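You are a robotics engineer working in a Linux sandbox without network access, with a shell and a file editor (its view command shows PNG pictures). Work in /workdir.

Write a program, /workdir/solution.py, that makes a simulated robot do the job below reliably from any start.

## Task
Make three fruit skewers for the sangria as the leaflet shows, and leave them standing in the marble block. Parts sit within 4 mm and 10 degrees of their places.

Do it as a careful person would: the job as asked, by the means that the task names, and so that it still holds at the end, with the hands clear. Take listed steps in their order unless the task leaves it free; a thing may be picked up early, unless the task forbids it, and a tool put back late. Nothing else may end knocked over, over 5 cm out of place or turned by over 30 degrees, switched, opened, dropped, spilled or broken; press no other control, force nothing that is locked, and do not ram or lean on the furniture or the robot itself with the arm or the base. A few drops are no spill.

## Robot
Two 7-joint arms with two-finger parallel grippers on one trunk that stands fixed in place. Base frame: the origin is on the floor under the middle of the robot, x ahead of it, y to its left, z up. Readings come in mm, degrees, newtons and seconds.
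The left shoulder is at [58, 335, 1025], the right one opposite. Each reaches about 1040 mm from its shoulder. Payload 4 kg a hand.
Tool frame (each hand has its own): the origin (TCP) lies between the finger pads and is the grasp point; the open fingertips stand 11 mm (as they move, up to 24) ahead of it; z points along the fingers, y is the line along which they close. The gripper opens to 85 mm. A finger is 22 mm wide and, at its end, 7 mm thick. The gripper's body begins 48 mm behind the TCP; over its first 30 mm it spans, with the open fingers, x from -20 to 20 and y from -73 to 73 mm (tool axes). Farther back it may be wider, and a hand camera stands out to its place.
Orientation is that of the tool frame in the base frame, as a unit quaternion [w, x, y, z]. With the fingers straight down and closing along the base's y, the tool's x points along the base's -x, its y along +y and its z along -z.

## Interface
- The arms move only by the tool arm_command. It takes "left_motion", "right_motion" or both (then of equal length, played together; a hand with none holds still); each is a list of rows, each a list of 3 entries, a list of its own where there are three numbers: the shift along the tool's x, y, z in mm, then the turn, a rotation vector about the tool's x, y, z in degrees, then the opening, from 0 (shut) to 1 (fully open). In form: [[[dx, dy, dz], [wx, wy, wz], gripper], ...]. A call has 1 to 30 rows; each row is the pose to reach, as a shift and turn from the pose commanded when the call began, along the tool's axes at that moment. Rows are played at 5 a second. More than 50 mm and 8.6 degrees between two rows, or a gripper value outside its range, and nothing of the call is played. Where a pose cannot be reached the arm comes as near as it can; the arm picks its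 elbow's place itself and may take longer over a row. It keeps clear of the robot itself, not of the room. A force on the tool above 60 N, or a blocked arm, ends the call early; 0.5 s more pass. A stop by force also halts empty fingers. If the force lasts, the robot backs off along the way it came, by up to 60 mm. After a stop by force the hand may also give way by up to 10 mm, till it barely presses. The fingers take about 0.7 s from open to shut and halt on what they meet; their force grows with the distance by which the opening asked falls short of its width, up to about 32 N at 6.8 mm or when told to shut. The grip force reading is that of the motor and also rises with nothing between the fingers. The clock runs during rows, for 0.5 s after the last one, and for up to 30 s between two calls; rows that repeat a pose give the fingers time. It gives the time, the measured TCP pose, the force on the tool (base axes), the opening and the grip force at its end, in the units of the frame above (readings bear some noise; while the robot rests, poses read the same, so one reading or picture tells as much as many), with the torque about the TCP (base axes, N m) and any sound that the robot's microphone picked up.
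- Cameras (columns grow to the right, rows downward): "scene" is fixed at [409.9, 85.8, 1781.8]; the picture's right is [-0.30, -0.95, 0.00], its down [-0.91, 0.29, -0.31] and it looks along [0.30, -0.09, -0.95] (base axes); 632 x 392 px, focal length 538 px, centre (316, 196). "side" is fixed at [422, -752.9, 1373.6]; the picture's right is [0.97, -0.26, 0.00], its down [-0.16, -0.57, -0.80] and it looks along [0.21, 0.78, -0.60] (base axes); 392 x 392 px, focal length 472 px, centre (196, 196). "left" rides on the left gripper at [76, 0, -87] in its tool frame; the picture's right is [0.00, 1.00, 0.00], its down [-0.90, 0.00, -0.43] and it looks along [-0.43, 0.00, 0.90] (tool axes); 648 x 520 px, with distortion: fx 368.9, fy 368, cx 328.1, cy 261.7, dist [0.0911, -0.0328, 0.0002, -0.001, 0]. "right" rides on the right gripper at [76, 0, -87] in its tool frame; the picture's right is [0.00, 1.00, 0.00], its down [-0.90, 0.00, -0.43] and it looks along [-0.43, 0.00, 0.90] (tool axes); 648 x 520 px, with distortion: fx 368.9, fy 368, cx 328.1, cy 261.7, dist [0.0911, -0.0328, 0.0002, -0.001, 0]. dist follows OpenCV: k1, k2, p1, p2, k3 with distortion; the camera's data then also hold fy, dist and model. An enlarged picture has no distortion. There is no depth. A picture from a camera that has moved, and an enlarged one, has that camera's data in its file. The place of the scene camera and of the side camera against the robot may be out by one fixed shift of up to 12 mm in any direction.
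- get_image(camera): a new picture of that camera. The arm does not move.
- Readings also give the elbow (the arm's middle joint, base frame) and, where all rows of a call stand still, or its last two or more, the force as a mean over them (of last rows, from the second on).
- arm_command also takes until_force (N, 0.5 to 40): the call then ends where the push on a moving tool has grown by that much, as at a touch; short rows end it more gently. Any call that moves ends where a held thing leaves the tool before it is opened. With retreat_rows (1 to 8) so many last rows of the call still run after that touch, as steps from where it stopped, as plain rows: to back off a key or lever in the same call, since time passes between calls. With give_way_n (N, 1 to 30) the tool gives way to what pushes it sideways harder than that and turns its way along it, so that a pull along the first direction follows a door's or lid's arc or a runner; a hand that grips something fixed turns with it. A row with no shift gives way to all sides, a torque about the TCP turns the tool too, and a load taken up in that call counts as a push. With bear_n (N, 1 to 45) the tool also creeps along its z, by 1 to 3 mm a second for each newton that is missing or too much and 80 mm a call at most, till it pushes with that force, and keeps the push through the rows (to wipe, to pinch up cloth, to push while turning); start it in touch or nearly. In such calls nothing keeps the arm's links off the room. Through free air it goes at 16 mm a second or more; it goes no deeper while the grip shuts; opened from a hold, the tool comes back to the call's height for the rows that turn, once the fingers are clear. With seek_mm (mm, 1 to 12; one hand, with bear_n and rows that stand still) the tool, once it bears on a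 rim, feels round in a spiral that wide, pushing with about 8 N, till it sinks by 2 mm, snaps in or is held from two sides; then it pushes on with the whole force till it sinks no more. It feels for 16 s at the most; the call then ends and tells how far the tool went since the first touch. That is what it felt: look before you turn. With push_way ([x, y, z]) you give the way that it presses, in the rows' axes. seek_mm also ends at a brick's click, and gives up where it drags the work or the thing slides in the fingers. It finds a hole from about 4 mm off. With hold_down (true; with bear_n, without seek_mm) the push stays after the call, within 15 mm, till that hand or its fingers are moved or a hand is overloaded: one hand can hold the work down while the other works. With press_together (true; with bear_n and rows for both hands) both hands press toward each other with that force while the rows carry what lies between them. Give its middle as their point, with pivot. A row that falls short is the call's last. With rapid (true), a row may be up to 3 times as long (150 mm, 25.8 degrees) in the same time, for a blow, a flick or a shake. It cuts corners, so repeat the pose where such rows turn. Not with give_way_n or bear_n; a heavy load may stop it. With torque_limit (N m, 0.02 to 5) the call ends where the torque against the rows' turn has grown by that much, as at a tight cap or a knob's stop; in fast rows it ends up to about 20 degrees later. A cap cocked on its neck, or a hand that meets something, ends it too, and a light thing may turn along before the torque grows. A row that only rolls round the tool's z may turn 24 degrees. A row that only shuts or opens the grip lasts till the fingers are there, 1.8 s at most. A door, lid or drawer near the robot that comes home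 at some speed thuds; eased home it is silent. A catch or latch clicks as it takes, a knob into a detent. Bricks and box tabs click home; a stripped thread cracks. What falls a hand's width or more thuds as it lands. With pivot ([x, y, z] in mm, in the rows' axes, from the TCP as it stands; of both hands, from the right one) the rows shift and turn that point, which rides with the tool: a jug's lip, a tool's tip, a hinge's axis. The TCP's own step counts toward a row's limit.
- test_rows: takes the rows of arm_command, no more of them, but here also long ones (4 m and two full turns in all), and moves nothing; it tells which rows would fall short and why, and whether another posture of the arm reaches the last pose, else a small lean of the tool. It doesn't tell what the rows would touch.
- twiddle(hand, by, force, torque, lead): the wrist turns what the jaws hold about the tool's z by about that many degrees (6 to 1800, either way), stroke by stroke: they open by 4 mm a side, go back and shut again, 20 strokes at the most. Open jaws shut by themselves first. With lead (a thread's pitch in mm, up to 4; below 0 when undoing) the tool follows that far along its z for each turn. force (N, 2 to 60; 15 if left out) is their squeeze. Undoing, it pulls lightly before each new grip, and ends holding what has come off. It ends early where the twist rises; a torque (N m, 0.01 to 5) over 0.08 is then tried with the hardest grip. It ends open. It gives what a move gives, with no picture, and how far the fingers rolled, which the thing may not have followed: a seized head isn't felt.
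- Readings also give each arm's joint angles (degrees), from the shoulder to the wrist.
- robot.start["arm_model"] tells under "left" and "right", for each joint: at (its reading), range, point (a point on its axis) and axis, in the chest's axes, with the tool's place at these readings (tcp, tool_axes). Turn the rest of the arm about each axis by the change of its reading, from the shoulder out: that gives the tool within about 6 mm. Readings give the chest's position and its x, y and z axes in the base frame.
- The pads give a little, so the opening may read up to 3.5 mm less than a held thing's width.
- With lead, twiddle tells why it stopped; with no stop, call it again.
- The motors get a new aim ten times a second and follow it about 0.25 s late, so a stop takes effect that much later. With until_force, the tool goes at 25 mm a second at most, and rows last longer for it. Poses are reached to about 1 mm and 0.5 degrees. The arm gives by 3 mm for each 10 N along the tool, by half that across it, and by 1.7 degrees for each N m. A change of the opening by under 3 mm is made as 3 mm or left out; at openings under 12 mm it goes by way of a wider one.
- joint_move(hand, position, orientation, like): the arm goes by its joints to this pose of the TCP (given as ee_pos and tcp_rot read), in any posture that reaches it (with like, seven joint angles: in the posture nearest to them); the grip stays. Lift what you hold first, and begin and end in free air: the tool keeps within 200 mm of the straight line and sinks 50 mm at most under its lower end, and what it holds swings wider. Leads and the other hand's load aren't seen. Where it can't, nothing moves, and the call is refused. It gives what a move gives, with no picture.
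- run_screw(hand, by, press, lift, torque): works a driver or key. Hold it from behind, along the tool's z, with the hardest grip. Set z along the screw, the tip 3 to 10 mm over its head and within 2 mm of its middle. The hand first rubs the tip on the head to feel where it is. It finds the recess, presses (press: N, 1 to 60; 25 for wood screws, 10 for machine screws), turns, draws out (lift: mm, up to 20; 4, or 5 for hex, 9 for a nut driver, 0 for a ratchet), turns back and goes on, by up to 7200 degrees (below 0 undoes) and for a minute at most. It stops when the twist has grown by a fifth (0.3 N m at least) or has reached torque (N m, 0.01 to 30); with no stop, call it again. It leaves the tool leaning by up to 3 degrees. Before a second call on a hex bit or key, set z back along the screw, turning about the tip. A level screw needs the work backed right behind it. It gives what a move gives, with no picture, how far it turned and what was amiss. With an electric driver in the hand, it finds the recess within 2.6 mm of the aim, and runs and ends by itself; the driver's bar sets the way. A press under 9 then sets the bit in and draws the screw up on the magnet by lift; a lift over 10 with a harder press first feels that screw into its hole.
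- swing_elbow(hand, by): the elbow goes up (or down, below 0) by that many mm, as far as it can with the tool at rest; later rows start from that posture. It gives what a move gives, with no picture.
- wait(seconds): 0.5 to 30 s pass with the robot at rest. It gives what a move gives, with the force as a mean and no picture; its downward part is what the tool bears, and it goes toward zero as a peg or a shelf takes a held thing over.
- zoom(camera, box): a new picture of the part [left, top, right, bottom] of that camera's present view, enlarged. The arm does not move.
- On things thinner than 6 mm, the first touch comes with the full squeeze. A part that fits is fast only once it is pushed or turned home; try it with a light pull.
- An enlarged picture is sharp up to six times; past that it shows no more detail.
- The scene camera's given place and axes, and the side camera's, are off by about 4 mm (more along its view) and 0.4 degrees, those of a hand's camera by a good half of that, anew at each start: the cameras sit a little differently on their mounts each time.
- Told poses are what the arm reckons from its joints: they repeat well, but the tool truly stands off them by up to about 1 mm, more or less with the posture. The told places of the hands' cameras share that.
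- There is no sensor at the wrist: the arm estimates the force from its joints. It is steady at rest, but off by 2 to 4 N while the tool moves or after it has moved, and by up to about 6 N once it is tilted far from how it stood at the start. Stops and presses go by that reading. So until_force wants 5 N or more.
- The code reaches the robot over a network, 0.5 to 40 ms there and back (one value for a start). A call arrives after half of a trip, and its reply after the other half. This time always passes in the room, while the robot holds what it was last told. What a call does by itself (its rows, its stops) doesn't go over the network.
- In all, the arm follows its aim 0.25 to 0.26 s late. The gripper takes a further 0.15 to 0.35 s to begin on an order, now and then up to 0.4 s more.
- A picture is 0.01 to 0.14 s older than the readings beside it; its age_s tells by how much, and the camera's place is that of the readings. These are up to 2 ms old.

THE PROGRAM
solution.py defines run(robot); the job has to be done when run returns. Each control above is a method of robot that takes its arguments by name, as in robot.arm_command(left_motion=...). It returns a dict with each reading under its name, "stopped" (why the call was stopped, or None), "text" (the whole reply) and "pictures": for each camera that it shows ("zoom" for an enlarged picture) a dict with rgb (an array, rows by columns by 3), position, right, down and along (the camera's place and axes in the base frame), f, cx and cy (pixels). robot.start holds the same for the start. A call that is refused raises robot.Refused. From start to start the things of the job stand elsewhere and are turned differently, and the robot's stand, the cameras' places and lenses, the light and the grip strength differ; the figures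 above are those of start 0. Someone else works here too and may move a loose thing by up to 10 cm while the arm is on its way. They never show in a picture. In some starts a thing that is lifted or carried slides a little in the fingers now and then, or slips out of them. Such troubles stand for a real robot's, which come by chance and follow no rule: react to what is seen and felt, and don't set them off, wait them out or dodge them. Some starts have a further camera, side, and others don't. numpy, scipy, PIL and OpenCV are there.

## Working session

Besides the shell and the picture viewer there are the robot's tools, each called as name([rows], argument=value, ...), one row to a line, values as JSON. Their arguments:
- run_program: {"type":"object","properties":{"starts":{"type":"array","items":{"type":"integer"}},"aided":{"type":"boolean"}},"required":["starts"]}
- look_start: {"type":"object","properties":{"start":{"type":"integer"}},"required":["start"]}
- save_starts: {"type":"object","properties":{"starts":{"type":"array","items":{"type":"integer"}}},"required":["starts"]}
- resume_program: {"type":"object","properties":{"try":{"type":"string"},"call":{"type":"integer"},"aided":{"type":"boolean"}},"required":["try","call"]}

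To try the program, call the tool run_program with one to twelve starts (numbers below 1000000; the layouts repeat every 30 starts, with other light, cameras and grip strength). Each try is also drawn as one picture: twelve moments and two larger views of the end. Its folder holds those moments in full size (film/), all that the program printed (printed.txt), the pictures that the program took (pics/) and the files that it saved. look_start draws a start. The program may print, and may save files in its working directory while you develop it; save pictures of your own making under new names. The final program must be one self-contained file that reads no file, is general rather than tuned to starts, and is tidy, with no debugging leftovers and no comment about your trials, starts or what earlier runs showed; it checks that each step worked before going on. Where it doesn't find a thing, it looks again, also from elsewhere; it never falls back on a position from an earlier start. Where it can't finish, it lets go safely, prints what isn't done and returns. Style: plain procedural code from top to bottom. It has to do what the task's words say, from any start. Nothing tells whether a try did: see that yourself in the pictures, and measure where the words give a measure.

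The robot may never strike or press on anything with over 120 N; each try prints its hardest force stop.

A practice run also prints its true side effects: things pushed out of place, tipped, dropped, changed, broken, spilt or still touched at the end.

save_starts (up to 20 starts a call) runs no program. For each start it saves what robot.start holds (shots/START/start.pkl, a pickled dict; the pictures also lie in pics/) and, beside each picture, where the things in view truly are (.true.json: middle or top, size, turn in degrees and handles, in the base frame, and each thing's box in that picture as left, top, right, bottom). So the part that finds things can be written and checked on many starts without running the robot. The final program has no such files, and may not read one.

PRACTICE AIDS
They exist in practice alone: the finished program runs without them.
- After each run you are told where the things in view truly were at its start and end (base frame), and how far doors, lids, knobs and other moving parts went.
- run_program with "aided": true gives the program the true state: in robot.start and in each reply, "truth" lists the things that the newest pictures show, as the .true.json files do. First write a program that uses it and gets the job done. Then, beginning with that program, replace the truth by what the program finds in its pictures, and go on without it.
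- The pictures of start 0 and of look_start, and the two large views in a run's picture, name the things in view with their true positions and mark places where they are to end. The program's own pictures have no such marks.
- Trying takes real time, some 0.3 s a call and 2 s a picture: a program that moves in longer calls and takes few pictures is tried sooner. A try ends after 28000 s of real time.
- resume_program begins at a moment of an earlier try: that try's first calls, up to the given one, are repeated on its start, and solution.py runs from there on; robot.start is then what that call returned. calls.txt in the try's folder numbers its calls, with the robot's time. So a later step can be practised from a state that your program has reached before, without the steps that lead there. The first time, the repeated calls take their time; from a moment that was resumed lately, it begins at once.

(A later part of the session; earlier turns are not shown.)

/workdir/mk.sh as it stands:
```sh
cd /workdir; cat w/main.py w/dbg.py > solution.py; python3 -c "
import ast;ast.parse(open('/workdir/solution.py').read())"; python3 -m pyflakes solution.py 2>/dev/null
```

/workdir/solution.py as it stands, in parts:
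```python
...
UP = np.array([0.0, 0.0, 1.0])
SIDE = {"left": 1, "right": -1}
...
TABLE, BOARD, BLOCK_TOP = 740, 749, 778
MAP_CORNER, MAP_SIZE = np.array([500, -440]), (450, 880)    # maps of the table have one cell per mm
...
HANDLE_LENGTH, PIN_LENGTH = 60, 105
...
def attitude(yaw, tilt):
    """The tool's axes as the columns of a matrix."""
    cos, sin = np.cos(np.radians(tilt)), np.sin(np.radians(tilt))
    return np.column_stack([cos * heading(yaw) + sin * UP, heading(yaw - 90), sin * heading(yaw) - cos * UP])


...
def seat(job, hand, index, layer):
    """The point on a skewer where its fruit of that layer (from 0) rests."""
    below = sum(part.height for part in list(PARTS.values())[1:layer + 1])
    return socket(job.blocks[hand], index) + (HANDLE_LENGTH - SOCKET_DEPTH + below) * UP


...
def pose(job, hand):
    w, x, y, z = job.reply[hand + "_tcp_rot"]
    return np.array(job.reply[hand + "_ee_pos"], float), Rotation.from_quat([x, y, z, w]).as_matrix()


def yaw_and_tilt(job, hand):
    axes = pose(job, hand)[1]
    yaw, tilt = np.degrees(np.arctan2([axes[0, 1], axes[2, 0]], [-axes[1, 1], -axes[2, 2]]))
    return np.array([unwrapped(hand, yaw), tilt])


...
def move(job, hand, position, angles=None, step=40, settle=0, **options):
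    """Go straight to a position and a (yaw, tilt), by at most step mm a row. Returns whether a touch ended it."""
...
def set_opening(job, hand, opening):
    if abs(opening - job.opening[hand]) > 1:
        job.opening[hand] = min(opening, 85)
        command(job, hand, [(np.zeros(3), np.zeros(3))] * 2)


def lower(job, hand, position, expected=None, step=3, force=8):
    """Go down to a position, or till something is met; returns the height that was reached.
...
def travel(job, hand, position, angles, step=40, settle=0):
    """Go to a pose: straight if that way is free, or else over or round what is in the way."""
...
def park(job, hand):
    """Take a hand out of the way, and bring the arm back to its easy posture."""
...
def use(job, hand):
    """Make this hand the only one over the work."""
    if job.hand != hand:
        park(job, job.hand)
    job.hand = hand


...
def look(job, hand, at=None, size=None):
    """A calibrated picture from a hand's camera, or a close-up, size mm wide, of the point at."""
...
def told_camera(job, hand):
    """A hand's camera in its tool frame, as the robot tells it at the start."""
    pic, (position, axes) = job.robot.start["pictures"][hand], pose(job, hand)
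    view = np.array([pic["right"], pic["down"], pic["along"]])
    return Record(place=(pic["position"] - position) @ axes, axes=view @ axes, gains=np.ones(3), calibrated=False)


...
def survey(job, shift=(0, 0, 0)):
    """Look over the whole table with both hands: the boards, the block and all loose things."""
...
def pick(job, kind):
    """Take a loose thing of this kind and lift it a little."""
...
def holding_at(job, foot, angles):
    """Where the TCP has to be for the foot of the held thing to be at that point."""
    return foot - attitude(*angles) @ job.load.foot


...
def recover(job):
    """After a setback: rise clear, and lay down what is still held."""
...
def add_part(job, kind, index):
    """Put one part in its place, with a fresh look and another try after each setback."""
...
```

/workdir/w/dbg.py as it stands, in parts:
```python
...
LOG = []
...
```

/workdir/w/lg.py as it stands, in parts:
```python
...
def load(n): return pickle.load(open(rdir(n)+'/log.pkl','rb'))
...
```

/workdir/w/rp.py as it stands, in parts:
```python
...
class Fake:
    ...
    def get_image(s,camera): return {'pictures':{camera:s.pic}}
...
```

View /workdir/w/o.png

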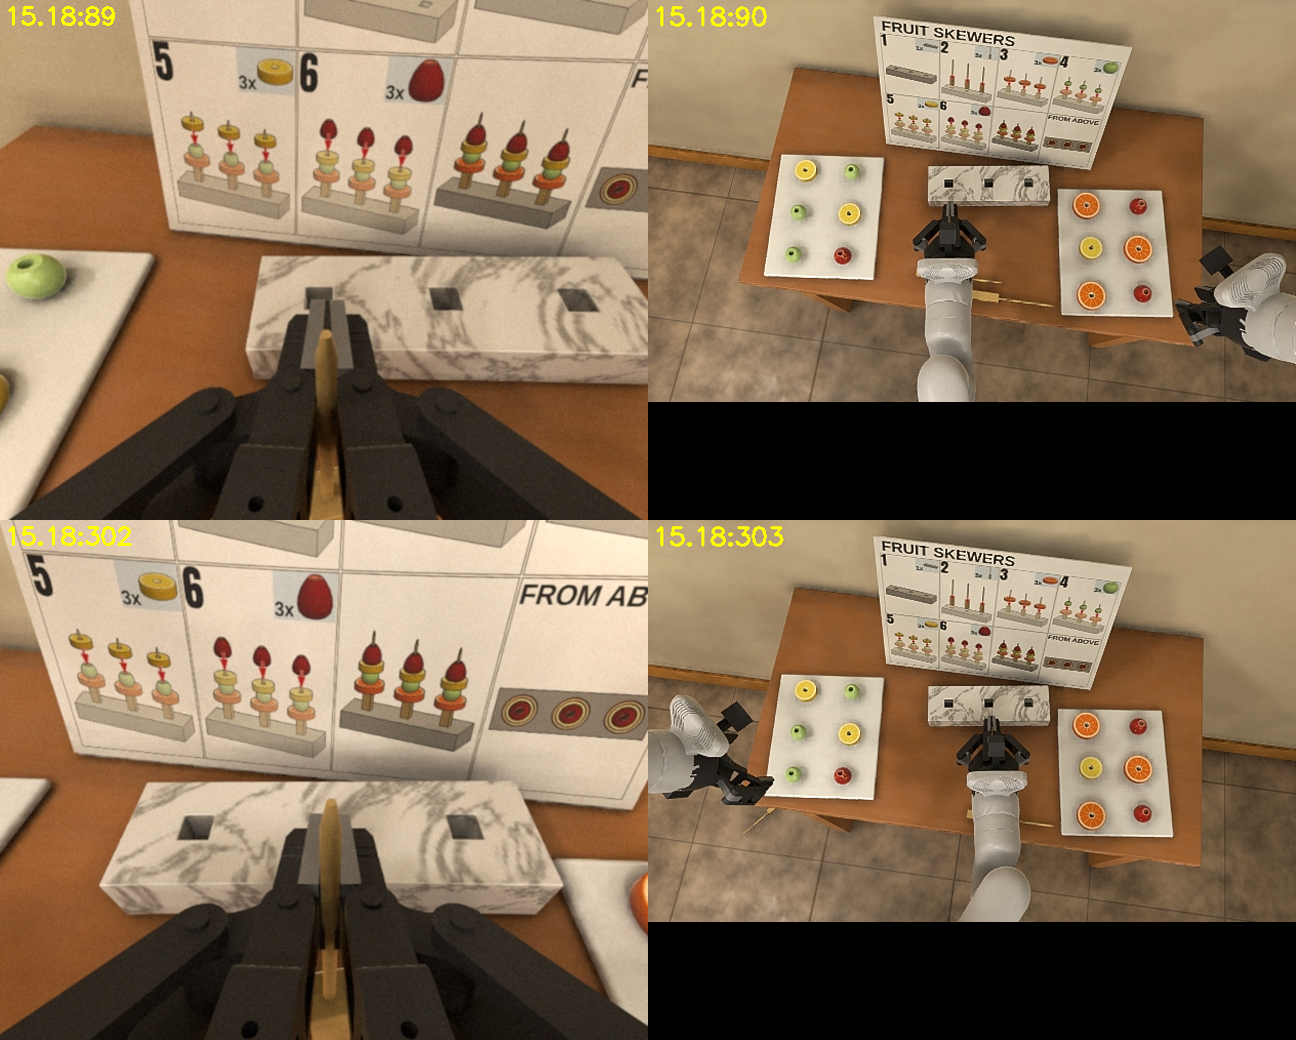

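```bash
cd /workdir/w; cat lg.py h.py rp.py | head -120; timeout 100 python3 - <<'E'
from v import *
L=load('14.16')
last=None
for e in L:
    if e['t']=='call' and e['r'].get('truth'):
        for t in e['r']['truth']:
            if 'melon' in str(t.get('name')) and t.get('tilt',0)>20: last=(e['n'],t)
print(last)
E
timeout 100 python3 v.py 14.16 0 10000 fit_edges | grep fit_bore | awk '{print $1, $NF, $(NF-1)}' | tr '\n' ';' | cut -c1-1500; cat ../runs/014_start16/printed.txt
```

```text
import sys,glob,pickle,cv2,numpy as np
sys.path.insert(0,'/workdir/w'); from mo import mont
def rdir(n):
    n=str(n); a,_,b=n.partition('.')
    return sorted(glob.glob(f"/workdir/runs/{int(a):03d}_start{b or chr(42)}"))[0]
def load(n): return pickle.load(open(rdir(n)+'/log.pkl','rb'))
if __name__=='__main__':
    runs=sys.argv[1].split(',')
    if len(sys.argv)==2: print(' '.join(f"{i}{e['cam'][0]}:{e['tag']}" for i,e in enumerate(load(runs[0])))); sys.exit()
    cols=int(sys.argv[2]); ims=[]
    for run in runs:
      L=load(run)
      for a in sys.argv[3:]:
        for i in ([int(a)] if a.isdigit() else [i for i,e in enumerate(L) if e['tag']==a]):
            im=np.ascontiguousarray(L[i]['pic']['rgb'][:,:,::-1]); im=np.clip(im*1.25,0,255).astype('uint8')
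            cv2.putText(im,f"{run} {i} {L[i]['tag']}",(4,24),0,0.8,(0,255,255),2); ims.append(im)
    W=min(648,1700//cols); mont(ims,'/workdir/w/o.png',cols,W,W*520//648)
"""in-hand history of the carried thing from truth: prints first pose and every change"""
from rp import *
def history(run,thr=2.2):
    L=load(run); ref=None; last=L[0]['r']; prev=None
    for e in L:
        if e['t']!='call' or e['name'] in('get_image','zoom') or not e['r'].get('truth'): continue
        r=e['r']; h='left' if 'left_motion' in e['kw'] or e['kw'].get('hand')=='left' else 'right'
        rows=e['kw'].get(h+'_motion')
        if not rows or rows[-1][2]>0: ref=None; continue
        t,R=tp(r,h); T=[x for x in r['truth'] if x['name'] in KIND and (ref is None or x['name']==ref[0])]
        if not T: continue
        x=min(T,key=lambda x:np.linalg.norm(x['centre']-(t if ref is None else t+R@ref[1]))); p=(x['centre']-t)@R
        st='/'.join(s for s in e['stack'] if s not in('g','command','add_part','call'))
        if ref is None: ref=(x['name'],p,r['time'])
        elif np.linalg.norm(p-ref[1])>thr:
            print(run,e['n'],f"{r['time']:.0f}s (+{r['time']-ref[2]:.0f})",st,KIND[x['name']],'moved in hand',R@(p-ref[1]),'tilt',x['tilt'],'op',r[h+'_opening'],(r['stopped'] or '')[:40]); ref=(x['name'],p,ref[2])
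if __name__=='__main__':
    for r in sys.argv[1].split(','): history(r)
"""replay helpers: build a job from a log and feed recorded pictures to main.py's functions"""
from v import *
import main as M
from types import SimpleNamespace as Record
KIND={'bamboo skewer':'skewer','orange wheel':'orange','melon ball':'melon','lemon wheel':'lemon','cored strawberry':'strawberry'}
class Fake:
    def __init__(s,start): s.start=start; s.pic=None
    def get_image(s,camera): return {'pictures':{camera:s.pic}}
    def zoom(s,camera,box): return {'pictures':{'zoom':s.pic}}
def frames(run):
    """(tag, hand, pic, last reply, truth, zoom)"""
    L=load(run)
    if 'cam' in L[0]:
        n=int(rdir(run).split('start')[1]); start=pickle.load(open(f'/workdir/shots/{n}/start.pkl','rb'))
        return start,[Record(n=i,tag=e['tag'],hand=e['cam'],pic=e['pic'],last=e['last'],truth=e['truth'],zoom=e['pic'].get('dist') is None) for i,e in enumerate(L) if e['cam'] in('left','right')]
    out=[]; last=L[0]['r']
    for e in L:
        if e['t']!='call': continue
        if e['name'] in('get_image','zoom'):
            out.append(Record(n=e['n'],tag='/'.join(x for x in e['stack'] if x not in('g','add_part','call','look')),hand=e['kw']['camera'],pic=list(e['r']['pictures'].values())[0],last=last,truth=e['r'].get('truth'),zoom=e['name']=='zoom'))
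        else: last=e['r']
    return L[0]['r'],out
def feed(job,f):
    job.reply=f.last; job.robot.pic=dict(f.pic,rgb=rgb(f.pic)); job.hand=f.hand
def pic_of(job,f):
    feed(job,f); return M.look(job,f.hand)
def setup(run):
    start,F=frames(run)
    job=Record(robot=Fake(start),reply=start,stacks=[[],[],[]],things=[],blocks={},load=None,failed=[],ground=np.full(M.MAP_SIZE,740,np.float32))
    job.cameras={h:M.told_camera(job,h) for h in M.SIDE}
    for h in M.SIDE:
        f=[f for f in F if f.hand==h and not f.zoom][0]; feed(job,f); M.calibrate(job,h)
        M.raise_map(job.ground,M.find_board(pic_of(job,f)),749)
        for f in [f for f in F if f.hand==h and not f.zoom and abs(f.last[h+'_ee_pos'][1])<5 and f.last[h+'_ee_pos'][2]>920][:1]:
            b=job.blocks[h]=M.find_block(pic_of(job,f)); M.raise_map(job.ground,b.top+M.turned(M.rectangle(72,236),b.yaw),778)
    for h in M.SIDE: job.blocks.setdefault(h,Record(top=np.array([0,0,778.]),yaw=0))
    return job,F
def truths(f):
    out=[]
    for t in f.truth:
        k=KIND.get(t['name'])
        if not k: continue
        c=np.array(t['centre'],float); y=t.get('yaw',t.get('turn',0))
        if k=='skewer' and c[2]<790: y+=180; c=c-52.5*M.heading(y)
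        out.append(Record(kind=k,at=c,yaw=y,raw=t))
    return out
(729, {'name': 'melon ball', 'centre': [644.0, -379.0, 764.0], 'size': [29.0, 31.0, 25.0], 'yaw': -56.0, 'tilt': 84, 'foot_top_z': [741.0, 786.0]})
114 0.75) 932.2],;116 0.88) ],;142 0.74) ],;144 0.87) 932.1],;170 0.73) 933.3],;172 0.87) 931.8],;198 0.69) 935.4],;200 0.71) 932.5],;225 0.68) 933.8],;227 0.71) 932.1],;333 0.31) 946.2],;392 0.31) 935.1],;426 0.30) 934.4],;460 0.30) ],;494 0.30) 934.4],;528 0.30) 945.4],;562 0.30) 934.4],;596 0.29) ],;614 0.71) 937.1],;616 0.78) 934.2],;642 0.70) 937.2],;644 0.76) 933.1],;669 0.78) 935.8],;671 0.79) ],;715 0.73) 935.3],;717 0.79) 933.1],;
Setback with the melon for socket 3: the melon slipped out of the fingers.
Setback with the melon for socket 3: the melon slipped out of the fingers.
Setback with the melon for socket 3: the fingers did not close on the melon.
Setback with the melon for socket 3: the melon does not sit in the fingers as it should.
Setback with the melon for socket 3: the fingers did not close on the melon.
Setback with the melon for socket 3: the melon does not sit in the fingers as it should.
Setback with the melon for socket 3: the melon does not sit in the fingers as it should.
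Setback with the melon for socket 3: the melon does not sit in the fingers as it should.
Setback with the melon for socket 3: the melon does not sit in the fingers as it should.
Setback with the melon for socket 3: the melon does not sit in the fingers as it should.
Setback with the melon for socket 3: the melon does not sit in the fingers as it should.
Setback with the melon for socket 3: the melon does not sit in the fingers as it should.
Setback with the strawberry for socket 2: the arm fell short of a pose.
Skewer 1: done
Skewer 2: done
Skewer 3: not done, it lacks melon, lemon, strawberry
calls 729 real 886
```

```bash
cd /workdir/w; cat > x2.py <<'E'

import random
def _truth(job, name):
    r = job.robot.get_image(camera="scene")
    return [t for t in r["truth"] if t["name"] == name]
def _drop_move(job, hand, delta, n, k):
    here, axes = pose(job, hand)
    rows = [[list((i + 1) / n * np.array(delta, float) @ axes), [0, 0, 0], 0 if i < k else 0.6] for i in range(n)]
    job.reply = job.robot.arm_command(**{hand + "_motion": rows}); job.load = None; job.opening[hand] = 51
def _run(robot):
    job = Record(robot=robot, reply=robot.start, hand="right", load=None, things=[], failed=[], stacks=[[], [], []],
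                 opening={hand: 85 for hand in SIDE}, ground=np.full(MAP_SIZE, BLOCK_TOP, np.float32))
    job.cameras = {hand: told_camera(job, hand) for hand in SIDE}
    job.angles = {hand: yaw_and_tilt(job, hand) for hand in SIDE}
    job.blocks = {hand: Record(top=np.zeros(3), yaw=0) for hand in SIDE}
    random.seed(int(abs(robot.start["left_ee_pos"][0]) * 10))
    survey(job)
    for index in range(3):
        add_part(job, "skewer", index); job.stacks[index].append("skewer")
    names = {"melon": "melon ball", "strawberry": "cored strawberry"}
    for k, kind in enumerate(["melon", "strawberry"] * 5):
        try:
            job.failed = []
            job.things = [t for t in job.things if t.kind != kind or t.at[2] > 745] or job.things
            park(job, job.hand); pick(job, kind); hand = job.hand; side = SIDE[hand]
            mode = random.choice("abcdd")
            angles = (0, 40); tip = seat(job, hand, k % 3, 0) + PIN_LENGTH * UP
            front = holding_at(job, tip - [115, 0, 0], angles); z = pose(job, hand)[0][2]
            if mode == "d":
                spot = np.array([random.uniform(580, 660), side * random.uniform(0, 90), 0])
                travel(job, hand, spot + 830 * UP, (side * random.uniform(-130, -70), 40), step=25)
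                move(job, hand, spot + 810 * UP, (job.angles[hand][0], random.uniform(-40, -20)))
                lower(job, hand, spot + 750 * UP, 775); job.load = None
                set_opening(job, hand, 50); move(job, hand, pose(job, hand)[0] + 55 * UP)
            elif mode == "a":
                travel(job, hand, np.array([front[0], front[1] + side * 125, z]), angles, step=25)
                _drop_move(job, hand, [0, -side * 125, 0], 5, random.choice([1, 2]))
            elif mode == "b":
                travel(job, hand, np.array([*front[:2], z]), angles, step=25)
                _drop_move(job, hand, [0, 0, 140], 6, random.choice([2, 3, 4]))
            else:
                travel(job, hand, np.array([*front[:2], z]), angles, step=25); move(job, hand, front + 12 * UP)
                _drop_move(job, hand, [57, 0, 0], 3, 0)
            at = held = pose(job, hand)[0]
            recover(job); park(job, hand)
            T = [t for t in _truth(job, names[kind]) if t["centre"][2] < 760 or t["tilt"] > 5]
            print(k, kind, mode, at.round(), [(t["centre"], t["tilt"]) for t in T])
            seen = getattr(job, "seen", []); job.seen = seen
            survey(job)
            for t in T:
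                c = np.array(t["centre"], float)
                if c[2] < 700 or any(np.linalg.norm(c - s) < 3 for s in seen): continue
                seen.append(c)
                hand = "left" if c[1] > 0 else "right"; use(job, hand); set_opening(job, hand, 60)
                LOG.append(dict(t="mark", kind=kind, truth=t))
                for yaw, tilt in ((0, 40), (-45, 68), (0, 68), (45, 68), (0, 10)):
                    angles = (yaw - 40 * SIDE[hand], tilt)
                    place = job.cameras[hand].place
                    try:
                        travel(job, hand, c + 70 * attitude(*angles) @ place / np.linalg.norm(place), angles, settle=2)
                        look(job, hand, c, 64)
                    except Setback as e: print("view", e)
        except (Setback, robot.Refused) as e:
            print(k, kind, e); recover(job); survey(job)
E
cd /workdir; sh mk.sh; cat w/x2.py >> solution.py
```

```text
(no output)
```

run_program(starts=[0,3,5,6,7,8], aided=true)

```text
start 0: the program ran to its end; ended at 739 s after 391 calls; force stops 0; side effects: none; picture: runs/016_start0/film.png
truly, at the start (base frame, mm): marble block middle [756.0, 5.0, 759.0], turned -83.0 degrees; bamboo skewer middle [573.0, -12.0, 748.0], turned 84.0 degrees; orange wheel middle [774.0, -240.0, 755.0], turned 45.0 degrees; melon ball middle [604.0, 325.0, 761.0], turned 151.0 degrees; lemon wheel middle [775.0, 310.0, 755.0], turned -20.0 degrees; cored strawberry middle [611.0, -350.0, 764.0], turned -105.0 degrees; bamboo skewer middle [630.0, -41.0, 748.0], turned -85.0 degrees; orange wheel middle [598.0, -255.0, 755.0], turned -5.0 degrees; melon ball middle [687.0, 319.0, 761.0], turned -43.0 degrees; lemon wheel middle [681.0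, 221.0, 755.0], turned -86.0 degrees; cored strawberry middle [598.0, 232.0, 764.0], turned 130.0 degrees; bamboo skewer middle [672.0, -12.0, 748.0], turned 92.0 degrees; orange wheel middle [695.0, -342.0, 755.0], turned -20.0 degrees; melon ball middle [767.0, 218.0, 761.0], turned 103.0 degrees; lemon wheel middle [689.0, -251.0, 755.0], turned 83.0 degrees; cored strawberry middle [781.0, -341.0, 764.0], turned -110.0 degrees
truly, at the end (base frame, mm): marble block middle [756.0, 5.0, 759.0], turned -83.0 degrees; bamboo skewer middle [766.0, -73.0, 840.0], turned 7.0 degrees; orange wheel middle [774.0, -240.0, 755.0], turned 45.0 degrees; melon ball middle [644.0, 143.0, 755.0], turned 164.0 degrees; lemon wheel middle [775.0, 310.0, 755.0], turned -20.0 degrees; cored strawberry middle [692.0, -8.0, 754.0], turned 26.0 degrees; bamboo skewer middle [756.0, 5.0, 840.0], turned 7.0 degrees; orange wheel middle [598.0, -255.0, 755.0], turned -5.0 degrees; melon ball middle [652.0, 5.0, 752.0], turned 13.0 degrees; lemon wheel middle [681.0, 221.0, 755.0], turned -86.0 degrees; cored strawberry middle [636.0, 49.0, 755.0], turned -180.0 degrees; bamboo skewer middle [746.0, 83.0, 840.0], turned 7.0 degrees; orange wheel middle [695.0, -342.0, 755.0], turned -20.0 degrees; melon ball middle [572.0, 60.0, 752.0], turned 163.0 degrees; lemon wheel middle [689.0, -251.0, 755.0], turned 83.0 degrees; cored strawberry middle [669.0, 71.0, 755.0], turned -139.0 degrees
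0 melon a [622.  85. 817.] [([644.0, 143.0, 755.0], 71)]
1 strawberry a [633.   4. 816.] [([636.0, 49.0, 755.0], 0)]
2 melon a [642. -72. 816.] [([644.0, 143.0, 755.0], 71), ([652.0, 5.0, 752.0], 0)]
3 strawberry c [681.  81. 961.] [([636.0, 49.0, 755.0], 0), ([669.0, 71.0, 755.0], 0)]
4 melon b [634.   6. 957.] [([644.0, 143.0, 755.0], 71), ([652.0, 5.0, 752.0], 0), ([572.0, 60.0, 752.0], 0)]
5 strawberry b [643. -74. 958.] [([692.0, -8.0, 754.0], 108), ([636.0, 49.0, 755.0], 0), ([669.0, 71.0, 755.0], 0)]
6 melon no loose melon is seen
7 strawberry no loose strawberry is seen
8 melon no loose melon is seen
9 strawberry no loose strawberry is seen
calls 391 real 425

start 3: the program ran to its end; ended at 351 s after 191 calls; force stops 0; side effects: skewer melon is still touched; picture: runs/016_start3/film.png
truly, at the start (base frame, mm): marble block middle [782.0, -14.0, 759.0], turned -88.0 degrees; bamboo skewer middle [572.0, -17.0, 748.0], turned 103.0 degrees; orange wheel middle [763.0, -233.0, 755.0], turned 39.0 degrees; melon ball middle [605.0, 326.0, 761.0], turned 157.0 degrees; lemon wheel middle [777.0, 330.0, 755.0], turned -14.0 degrees; cored strawberry middle [589.0, -323.0, 764.0], turned -111.0 degrees; bamboo skewer middle [635.0, -43.0, 748.0], turned -92.0 degrees; orange wheel middle [588.0, -227.0, 755.0], turned -12.0 degrees; melon ball middle [689.0, 329.0, 761.0], turned -37.0 degrees; lemon wheel middle [693.0, 231.0, 755.0], turned -80.0 degrees; cored strawberry middle [610.0, 233.0, 764.0], turned 137.0 degrees; bamboo skewer middle [711.0, 48.0, 748.0], turned 91.0 degrees; orange wheel middle [674.0, -325.0, 755.0], turned -27.0 degrees; melon ball middle [779.0, 237.0, 761.0], turned 109.0 degrees; lemon wheel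 middle [678.0, -234.0, 755.0], turned 77.0 degrees; cored strawberry middle [759.0, -334.0, 764.0], turned -116.0 degrees
truly, at the end (base frame, mm): marble block middle [782.0, -14.0, 759.0], turned -88.0 degrees; bamboo skewer middle [782.0, -14.0, 840.0], turned 2.0 degrees; orange wheel middle [763.0, -233.0, 755.0], turned 39.0 degrees; melon ball middle [646.0, 45.0, 830.0], turned 142.0 degrees; lemon wheel middle [777.0, 330.0, 755.0], turned -14.0 degrees; cored strawberry middle [589.0, -323.0, 764.0], turned -111.0 degrees; bamboo skewer middle [779.0, 65.0, 840.0], turned 2.0 degrees; orange wheel middle [588.0, -227.0, 755.0], turned -12.0 degrees; melon ball middle [595.0, 86.0, 755.0], turned -75.0 degrees; lemon wheel middle [693.0, 231.0, 755.0], turned -80.0 degrees; cored strawberry middle [669.0, -25.0, 755.0], turned -168.0 degrees; bamboo skewer middle [784.0, -92.0, 840.0], turned 2.0 degrees; orange wheel middle [674.0, -325.0, 755.0], turned -27.0 degrees; melon ball middle [779.0, 237.0, 761.0], turned 109.0 degrees; lemon wheel middle [678.0, -234.0, 755.0], turned 77.0 degrees; cored strawberry middle [759.0, -334.0, 764.0], turned -116.0 degrees
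0 melon d [593.  76. 822.] [([595.0, 86.0, 755.0], 71)]
1 strawberry a [656. -14. 816.] [([669.0, -25.0, 755.0], 0)]
2 melon the arm fell short of a pose
Traceback (most recent call last):
  File "solution.py", line 993, in _run
    lower(job, hand, spot + 750 * UP, 775); job.load = None
    ~~~~~^^^^^^^^^^^^^^^^^^^^^^^^^^^^^^^^^
  File "solution.py", line 938, in g
    out = f(*a, **k)
  File "solution.py", line 175, in lower
    touched = move(job, hand, position, step=step, until_force=force)
  File "solution.py", line 158, in move
    raise Setback("the arm fell short of a pose")
<run_path>.Setback: the arm fell short of a pose

During handling of the above exception, another exception occurred:

Traceback (most recent call last):
  File "solution.py", line 957, in run
    try: _run(spy)
         ~~~~^^^^^
  File "solution.py", line 1024, in _run
    print(k, kind, e); recover(job); survey(job)
                       ~~~~~~~^^^^^
  File "solution.py", line 952, in recover
    _recover(job)
    ~~~~~~~~^^^^^
  File "solution.py", line 870, in recover
    move(job, hand, np.append(position[:2], max(position[2], 860)), step=20)
    ~~~~^^^^^^^^^^^^^^^^^^^^^^^^^^^^^^^^^^^^^^^^^^^^^^^^^^^^^^^^^^^^^^^^^^^^
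  File "solution.py", line 158, in move
    raise Setback("the arm fell short of a pose")
<run_path>.Setback: the arm fell short of a pose
calls 191 real 202

start 5: the program ran to its end; ended at 838 s after 416 calls; force stops 0; side effects: skewer berry is still touched; picture: runs/016_start5/film.png
truly, at the start (base frame, mm): marble block middle [761.0, -6.0, 759.0], turned -97.0 degrees; bamboo skewer middle [571.0, 22.0, 748.0], turned 104.0 degrees; orange wheel middle [773.0, -223.0, 755.0], turned 39.0 degrees; melon ball middle [604.0, 314.0, 761.0], turned 150.0 degrees; lemon wheel middle [775.0, 298.0, 755.0], turned -20.0 degrees; cored strawberry middle [599.0, -313.0, 764.0], turned -112.0 degrees; bamboo skewer middle [626.0, 18.0, 748.0], turned -92.0 degrees; orange wheel middle [598.0, -217.0, 755.0], turned -12.0 degrees; melon ball middle [687.0, 308.0, 761.0], turned -44.0 degrees; lemon wheel middle [680.0, 209.0, 755.0], turned -86.0 degrees; cored strawberry middle [598.0, 221.0, 764.0], turned 130.0 degrees; bamboo skewer middle [683.0, 18.0, 748.0], turned 88.0 degrees; orange wheel middle [684.0, -315.0, 755.0], turned -27.0 degrees; melon ball middle [766.0, 205.0, 761.0], turned 103.0 degrees; lemon wheel middle [688.0, -224.0, 755.0], turned 77.0 degrees; cored strawberry middle [769.0, -324.0, 764.0], turned -116.0 degrees
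truly, at the end (base frame, mm): marble block middle [761.0, -6.0, 759.0], turned -97.0 degrees; bamboo skewer middle [762.0, -5.0, 840.0], turned -6.0 degrees; orange wheel middle [773.0, -223.0, 755.0], turned 39.0 degrees; melon ball middle [615.0, -9.0, 752.0], turned 150.0 degrees; lemon wheel middle [775.0, 298.0, 755.0], turned -20.0 degrees; cored strawberry middle [631.0, -99.0, 823.0], turned -58.0 degrees; bamboo skewer middle [731.0, 36.0, 781.0], turned -6.0 degrees; orange wheel middle [598.0, -217.0, 755.0], turned -12.0 degrees; melon ball middle [590.0, 79.0, 755.0], turned -70.0 degrees; lemon wheel middle [680.0, 209.0, 755.0], turned -86.0 degrees; cored strawberry middle [650.0, -3.0, 755.0], turned 172.0 degrees; bamboo skewer middle [770.0, 72.0, 840.0], turned -7.0 degrees; orange wheel middle [684.0, -315.0, 755.0], turned -27.0 degrees; melon ball middle [766.0, 205.0, 761.0], turned 103.0 degrees; lemon wheel middle [688.0, -224.0, 755.0], turned 77.0 degrees; cored strawberry middle [769.0, -324.0, 764.0], turned -116.0 degrees
Setback with the skewer for socket 2: the skewer slipped out of the fingers.
Setback with the skewer for socket 3: the arm fell short of a pose.
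Setback with the skewer for socket 3: the arm fell short of a pose.
Setback with the skewer for socket 3: the arm fell short of a pose.
Setback with the skewer for socket 3: the arm fell short of a pose.
Setback with the skewer for socket 3: the arm fell short of a pose.
Setback with the skewer for socket 3: the arm fell short of a pose.
Setback with the skewer for socket 3: the arm fell short of a pose.
Setback with the skewer for socket 3: the arm fell short of a pose.
Setback with the skewer for socket 3: the arm fell short of a pose.
Setback with the skewer for socket 3: the arm fell short of a pose.
Setback with the skewer for socket 3: the arm fell short of a pose.
Setback with the skewer for socket 3: the arm fell short of a pose.
0 melon the arm fell short of a pose
1 strawberry b [639.  -7. 957.] [([650.0, -3.0, 755.0], 0)]
2 melon d [592.  70. 821.] [([615.0, -9.0, 752.0], 0), ([590.0, 79.0, 755.0], 71)]
3 strawberry the arm fell short of a pose
Traceback (most recent call last):
  File "solution.py", line 993, in _run
    lower(job, hand, spot + 750 * UP, 775); job.load = None
    ~~~~~^^^^^^^^^^^^^^^^^^^^^^^^^^^^^^^^^
  File "solution.py", line 938, in g
    out = f(*a, **k)
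  File "solution.py", line 175, in lower
    touched = move(job, hand, position, step=step, until_force=force)
  File "solution.py", line 158, in move
    raise Setback("the arm fell short of a pose")
<run_path>.Setback: the arm fell short of a pose

During handling of the above exception, another exception occurred:

Traceback (most recent call last):
  File "solution.py", line 957, in run
    try: _run(spy)
         ~~~~^^^^^
  File "solution.py", line 1024, in _run
    print(k, kind, e); recover(job); survey(job)
                       ~~~~~~~^^^^^
  File "solution.py", line 952, in recover
    _recover(job)
    ~~~~~~~~^^^^^
  File "solution.py", line 870, in recover
    move(job, hand, np.append(position[:2], max(position[2], 860)), step=20)
    ~~~~^^^^^^^^^^^^^^^^^^^^^^^^^^^^^^^^^^^^^^^^^^^^^^^^^^^^^^^^^^^^^^^^^^^^
  File "solution.py", line 158, in move
    raise Setback("the arm fell short of a pose")
<run_path>.Setback: the arm fell short of a pose
calls 416 real 494

start 6: the program ran to its end; ended at 736 s after 397 calls; force stops 1, the hardest at 60 N; side effects: none; picture: runs/016_start6/film.png
truly, at the start (base frame, mm): marble block middle [759.0, 28.0, 759.0], turned -97.0 degrees; bamboo skewer middle [568.0, -27.0, 748.0], turned 88.0 degrees; orange wheel middle [776.0, -226.0, 755.0], turned 44.0 degrees; melon ball middle [608.0, 338.0, 761.0], turned 152.0 degrees; lemon wheel middle [779.0, 326.0, 755.0], turned -19.0 degrees; cored strawberry middle [611.0, -332.0, 764.0], turned -106.0 degrees; bamboo skewer middle [614.0, 49.0, 748.0], turned -92.0 degrees; orange wheel middle [601.0, -237.0, 755.0], turned -6.0 degrees; melon ball middle [691.0, 334.0, 761.0], turned -42.0 degrees; lemon wheel middle [687.0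, 235.0, 755.0], turned -85.0 degrees; cored strawberry middle [604.0, 245.0, 764.0], turned 131.0 degrees; bamboo skewer middle [656.0, 39.0, 748.0], turned 89.0 degrees; orange wheel middle [696.0, -326.0, 755.0], turned -21.0 degrees; melon ball middle [773.0, 234.0, 761.0], turned 104.0 degrees; lemon wheel middle [691.0, -235.0, 755.0], turned 82.0 degrees; cored strawberry middle [781.0, -327.0, 764.0], turned -111.0 degrees
truly, at the end (base frame, mm): marble block middle [759.0, 29.0, 759.0], turned -97.0 degrees; bamboo skewer middle [750.0, -48.0, 840.0], turned -7.0 degrees; orange wheel middle [776.0, -226.0, 755.0], turned 44.0 degrees; melon ball middle [711.0, 93.0, 755.0], turned 53.0 degrees; lemon wheel middle [779.0, 326.0, 755.0], turned -19.0 degrees; cored strawberry middle [647.0, 11.0, 754.0], turned 155.0 degrees; bamboo skewer middle [759.0, 29.0, 840.0], turned -8.0 degrees; orange wheel middle [601.0, -237.0, 755.0], turned -6.0 degrees; melon ball middle [664.0, -102.0, 752.0], turned 43.0 degrees; lemon wheel middle [687.0, 235.0, 755.0], turned -85.0 degrees; cored strawberry middle [694.0, 64.0, 754.0], turned 75.0 degrees; bamboo skewer middle [767.0, 106.0, 840.0], turned -7.0 degrees; orange wheel middle [696.0, -326.0, 755.0], turned -21.0 degrees; melon ball middle [700.0, -16.0, 752.0], turned -65.0 degrees; lemon wheel middle [691.0, -235.0, 755.0], turned 82.0 degrees; cored strawberry middle [650.0, 60.0, 754.0], turned -165.0 degrees
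0 melon c [702. 106. 960.] [([711.0, 93.0, 755.0], 84)]
view stopped in row 6 (left hand): the force on the tool passed its limit at 60 N (the readings are from after the stop); the commanded pose is now the measured one
1 strawberry c [692.  30. 960.] [([694.0, 64.0, 754.0], 108)]
2 melon a [626. -48. 815.] [([711.0, 93.0, 755.0], 84), ([664.0, -102.0, 752.0], 0)]
3 strawberry b [644. 104. 955.] [([694.0, 64.0, 754.0], 108), ([650.0, 59.0, 754.0], 108)]
4 melon c [693.  29. 961.] [([711.0, 93.0, 755.0], 84), ([664.0, -102.0, 752.0], 0), ([700.0, -16.0, 752.0], 180)]
5 strawberry b [625. -50. 957.] [([647.0, 11.0, 754.0], 108), ([694.0, 64.0, 754.0], 108), ([650.0, 60.0, 754.0], 108)]
6 melon no loose melon is seen
7 strawberry no loose strawberry is seen
8 melon no loose melon is seen
9 strawberry no loose strawberry is seen
calls 397 real 419

start 7: the program ran to its end; ended at 756 s after 414 calls; force stops 0; side effects: none; picture: runs/016_start7/film.png
truly, at the start (base frame, mm): marble block middle [771.0, 3.0, 759.0], turned -89.0 degrees; bamboo skewer middle [575.0, 53.0, 748.0], turned 90.0 degrees; orange wheel middle [772.0, -233.0, 755.0], turned 34.0 degrees; melon ball middle [606.0, 317.0, 761.0], turned 155.0 degrees; lemon wheel middle [778.0, 315.0, 755.0], turned -16.0 degrees; cored strawberry middle [591.0, -309.0, 764.0], turned -116.0 degrees; bamboo skewer middle [637.0, 21.0, 748.0], turned -89.0 degrees; orange wheel middle [598.0, -213.0, 755.0], turned -17.0 degrees; melon ball middle [690.0, 318.0, 761.0], turned -39.0 degrees; lemon wheel middle [691.0, 219.0, 755.0], turned -82.0 degrees; cored strawberry middle [608.0, 224.0, 764.0], turned 135.0 degrees; bamboo skewer middle [686.0, 1.0, 748.0], turned 88.0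 degrees; orange wheel middle [676.0, -317.0, 755.0], turned -32.0 degrees; melon ball middle [777.0, 222.0, 761.0], turned 107.0 degrees; lemon wheel middle [687.0, -227.0, 755.0], turned 72.0 degrees; cored strawberry middle [759.0, -334.0, 764.0], turned -121.0 degrees
truly, at the end (base frame, mm): marble block middle [771.0, 3.0, 759.0], turned -89.0 degrees; bamboo skewer middle [773.0, -75.0, 840.0], turned 1.0 degrees; orange wheel middle [772.0, -233.0, 755.0], turned 34.0 degrees; melon ball middle [655.0, 135.0, 752.0], turned -166.0 degrees; lemon wheel middle [778.0, 315.0, 755.0], turned -16.0 degrees; cored strawberry middle [658.0, 36.0, 755.0], turned -159.0 degrees; bamboo skewer middle [771.0, 4.0, 840.0], turned 1.0 degrees; orange wheel middle [598.0, -213.0, 755.0], turned -17.0 degrees; melon ball middle [679.0, -43.0, 752.0], turned -65.0 degrees; lemon wheel middle [691.0, 219.0, 755.0], turned -82.0 degrees; cored strawberry middle [625.0, -7.0, 755.0], turned 135.0 degrees; bamboo skewer middle [770.0, 81.0, 840.0], turned 1.0 degrees; orange wheel middle [676.0, -317.0, 755.0], turned -32.0 degrees; melon ball middle [657.0, 5.0, 752.0], turned 150.0 degrees; lemon wheel middle [687.0, -227.0, 755.0], turned 72.0 degrees; cored strawberry middle [738.0, -155.0, 754.0], turned 127.0 degrees
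0 melon a [648.  82. 816.] [([655.0, 135.0, 752.0], 0)]
1 strawberry the arm fell short of a pose
2 melon b [649. -74. 959.] [([655.0, 135.0, 752.0], 0), ([675.0, -35.0, 752.0], 180)]
3 strawberry a [648.  80. 819.] [([658.0, 31.0, 755.0], 0), ([625.0, -7.0, 755.0], 0)]
4 melon b [649.   5. 956.] [([655.0, 135.0, 752.0], 0), ([681.0, -47.0, 752.0], 180), ([669.0, -21.0, 755.0], 109)]
5 strawberry c [709. -76. 961.] [([658.0, 36.0, 755.0], 0), ([625.0, -7.0, 755.0], 0), ([738.0, -155.0, 754.0], 112)]
6 melon no loose melon is seen
7 strawberry no loose strawberry is seen
8 melon no loose melon is seen
9 strawberry no loose strawberry is seen
calls 414 real 452

start 8: the program ran to its end; ended at 228 s after 129 calls; force stops 0; side effects: skewer berry is still touched; picture: runs/016_start8/film.png
truly, at the start (base frame, mm): marble block middle [774.0, 5.0, 759.0], turned -92.0 degrees; bamboo skewer middle [574.0, -33.0, 748.0], turned 105.0 degrees; orange wheel middle [756.0, -222.0, 755.0], turned 43.0 degrees; melon ball middle [606.0, 317.0, 761.0], turned 150.0 degrees; lemon wheel middle [777.0, 301.0, 755.0], turned -20.0 degrees; cored strawberry middle [589.0, -325.0, 764.0], turned -107.0 degrees; bamboo skewer middle [641.0, 19.0, 748.0], turned -90.0 degrees; orange wheel middle [580.0, -229.0, 755.0], turned -8.0 degrees; melon ball middle [689.0, 311.0, 761.0], turned -44.0 degrees; lemon wheel middle [683.0, 213.0, 755.0], turned -86.0 degrees; cored strawberry middle [600.0, 224.0, 764.0], turned 130.0 degrees; bamboo skewer middle [704.0, -14.0, 748.0], turned 93.0 degrees; orange wheel middle [674.0, -320.0, 755.0], turned -23.0 degrees; melon ball middle [769.0, 209.0, 761.0], turned 103.0 degrees; lemon wheel middle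 [671.0, -230.0, 755.0], turned 81.0 degrees; cored strawberry middle [759.0, -323.0, 764.0], turned -112.0 degrees
truly, at the end (base frame, mm): marble block middle [774.0, 5.0, 759.0], turned -92.0 degrees; bamboo skewer middle [771.0, -73.0, 840.0], turned -2.0 degrees; orange wheel middle [756.0, -222.0, 755.0], turned 43.0 degrees; melon ball middle [555.0, 69.0, 752.0], turned -130.0 degrees; lemon wheel middle [777.0, 301.0, 755.0], turned -20.0 degrees; cored strawberry middle [589.0, -325.0, 764.0], turned -107.0 degrees; bamboo skewer middle [774.0, 5.0, 840.0], turned -2.0 degrees; orange wheel middle [580.0, -229.0, 755.0], turned -8.0 degrees; melon ball middle [689.0, 311.0, 761.0], turned -44.0 degrees; lemon wheel middle [683.0, 213.0, 755.0], turned -86.0 degrees; cored strawberry middle [650.0, 37.0, 823.0], turned 103.0 degrees; bamboo skewer middle [776.0, 83.0, 840.0], turned -2.0 degrees; orange wheel middle [674.0, -320.0, 755.0], turned -23.0 degrees; melon ball middle [769.0, 209.0, 761.0], turned 103.0 degrees; lemon wheel middle [671.0, -230.0, 755.0], turned 81.0 degrees; cored strawberry middle [759.0, -323.0, 764.0], turned -112.0 degrees
0 melon the melon slipped out of the fingers
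1 strawberry the arm fell short of a pose
Traceback (most recent call last):
  File "solution.py", line 992, in _run
    move(job, hand, spot + 810 * UP, (job.angles[hand][0], random.uniform(-40, -20)))
    ~~~~^^^^^^^^^^^^^^^^^^^^^^^^^^^^^^^^^^^^^^^^^^^^^^^^^^^^^^^^^^^^^^^^^^^^^^^^^^^^^
  File "solution.py", line 158, in move
    raise Setback("the arm fell short of a pose")
<run_path>.Setback: the arm fell short of a pose

During handling of the above exception, another exception occurred:

Traceback (most recent call last):
  File "solution.py", line 957, in run
    try: _run(spy)
         ~~~~^^^^^
  File "solution.py", line 1024, in _run
    print(k, kind, e); recover(job); survey(job)
                       ~~~~~~~^^^^^
  File "solution.py", line 952, in recover
    _recover(job)
    ~~~~~~~~^^^^^
  File "solution.py", line 870, in recover
    move(job, hand, np.append(position[:2], max(position[2], 860)), step=20)
    ~~~~^^^^^^^^^^^^^^^^^^^^^^^^^^^^^^^^^^^^^^^^^^^^^^^^^^^^^^^^^^^^^^^^^^^^
  File "solution.py", line 158, in move
    raise Setback("the arm fell short of a pose")
<run_path>.Setback: the arm fell short of a pose
calls 129 real 145
```

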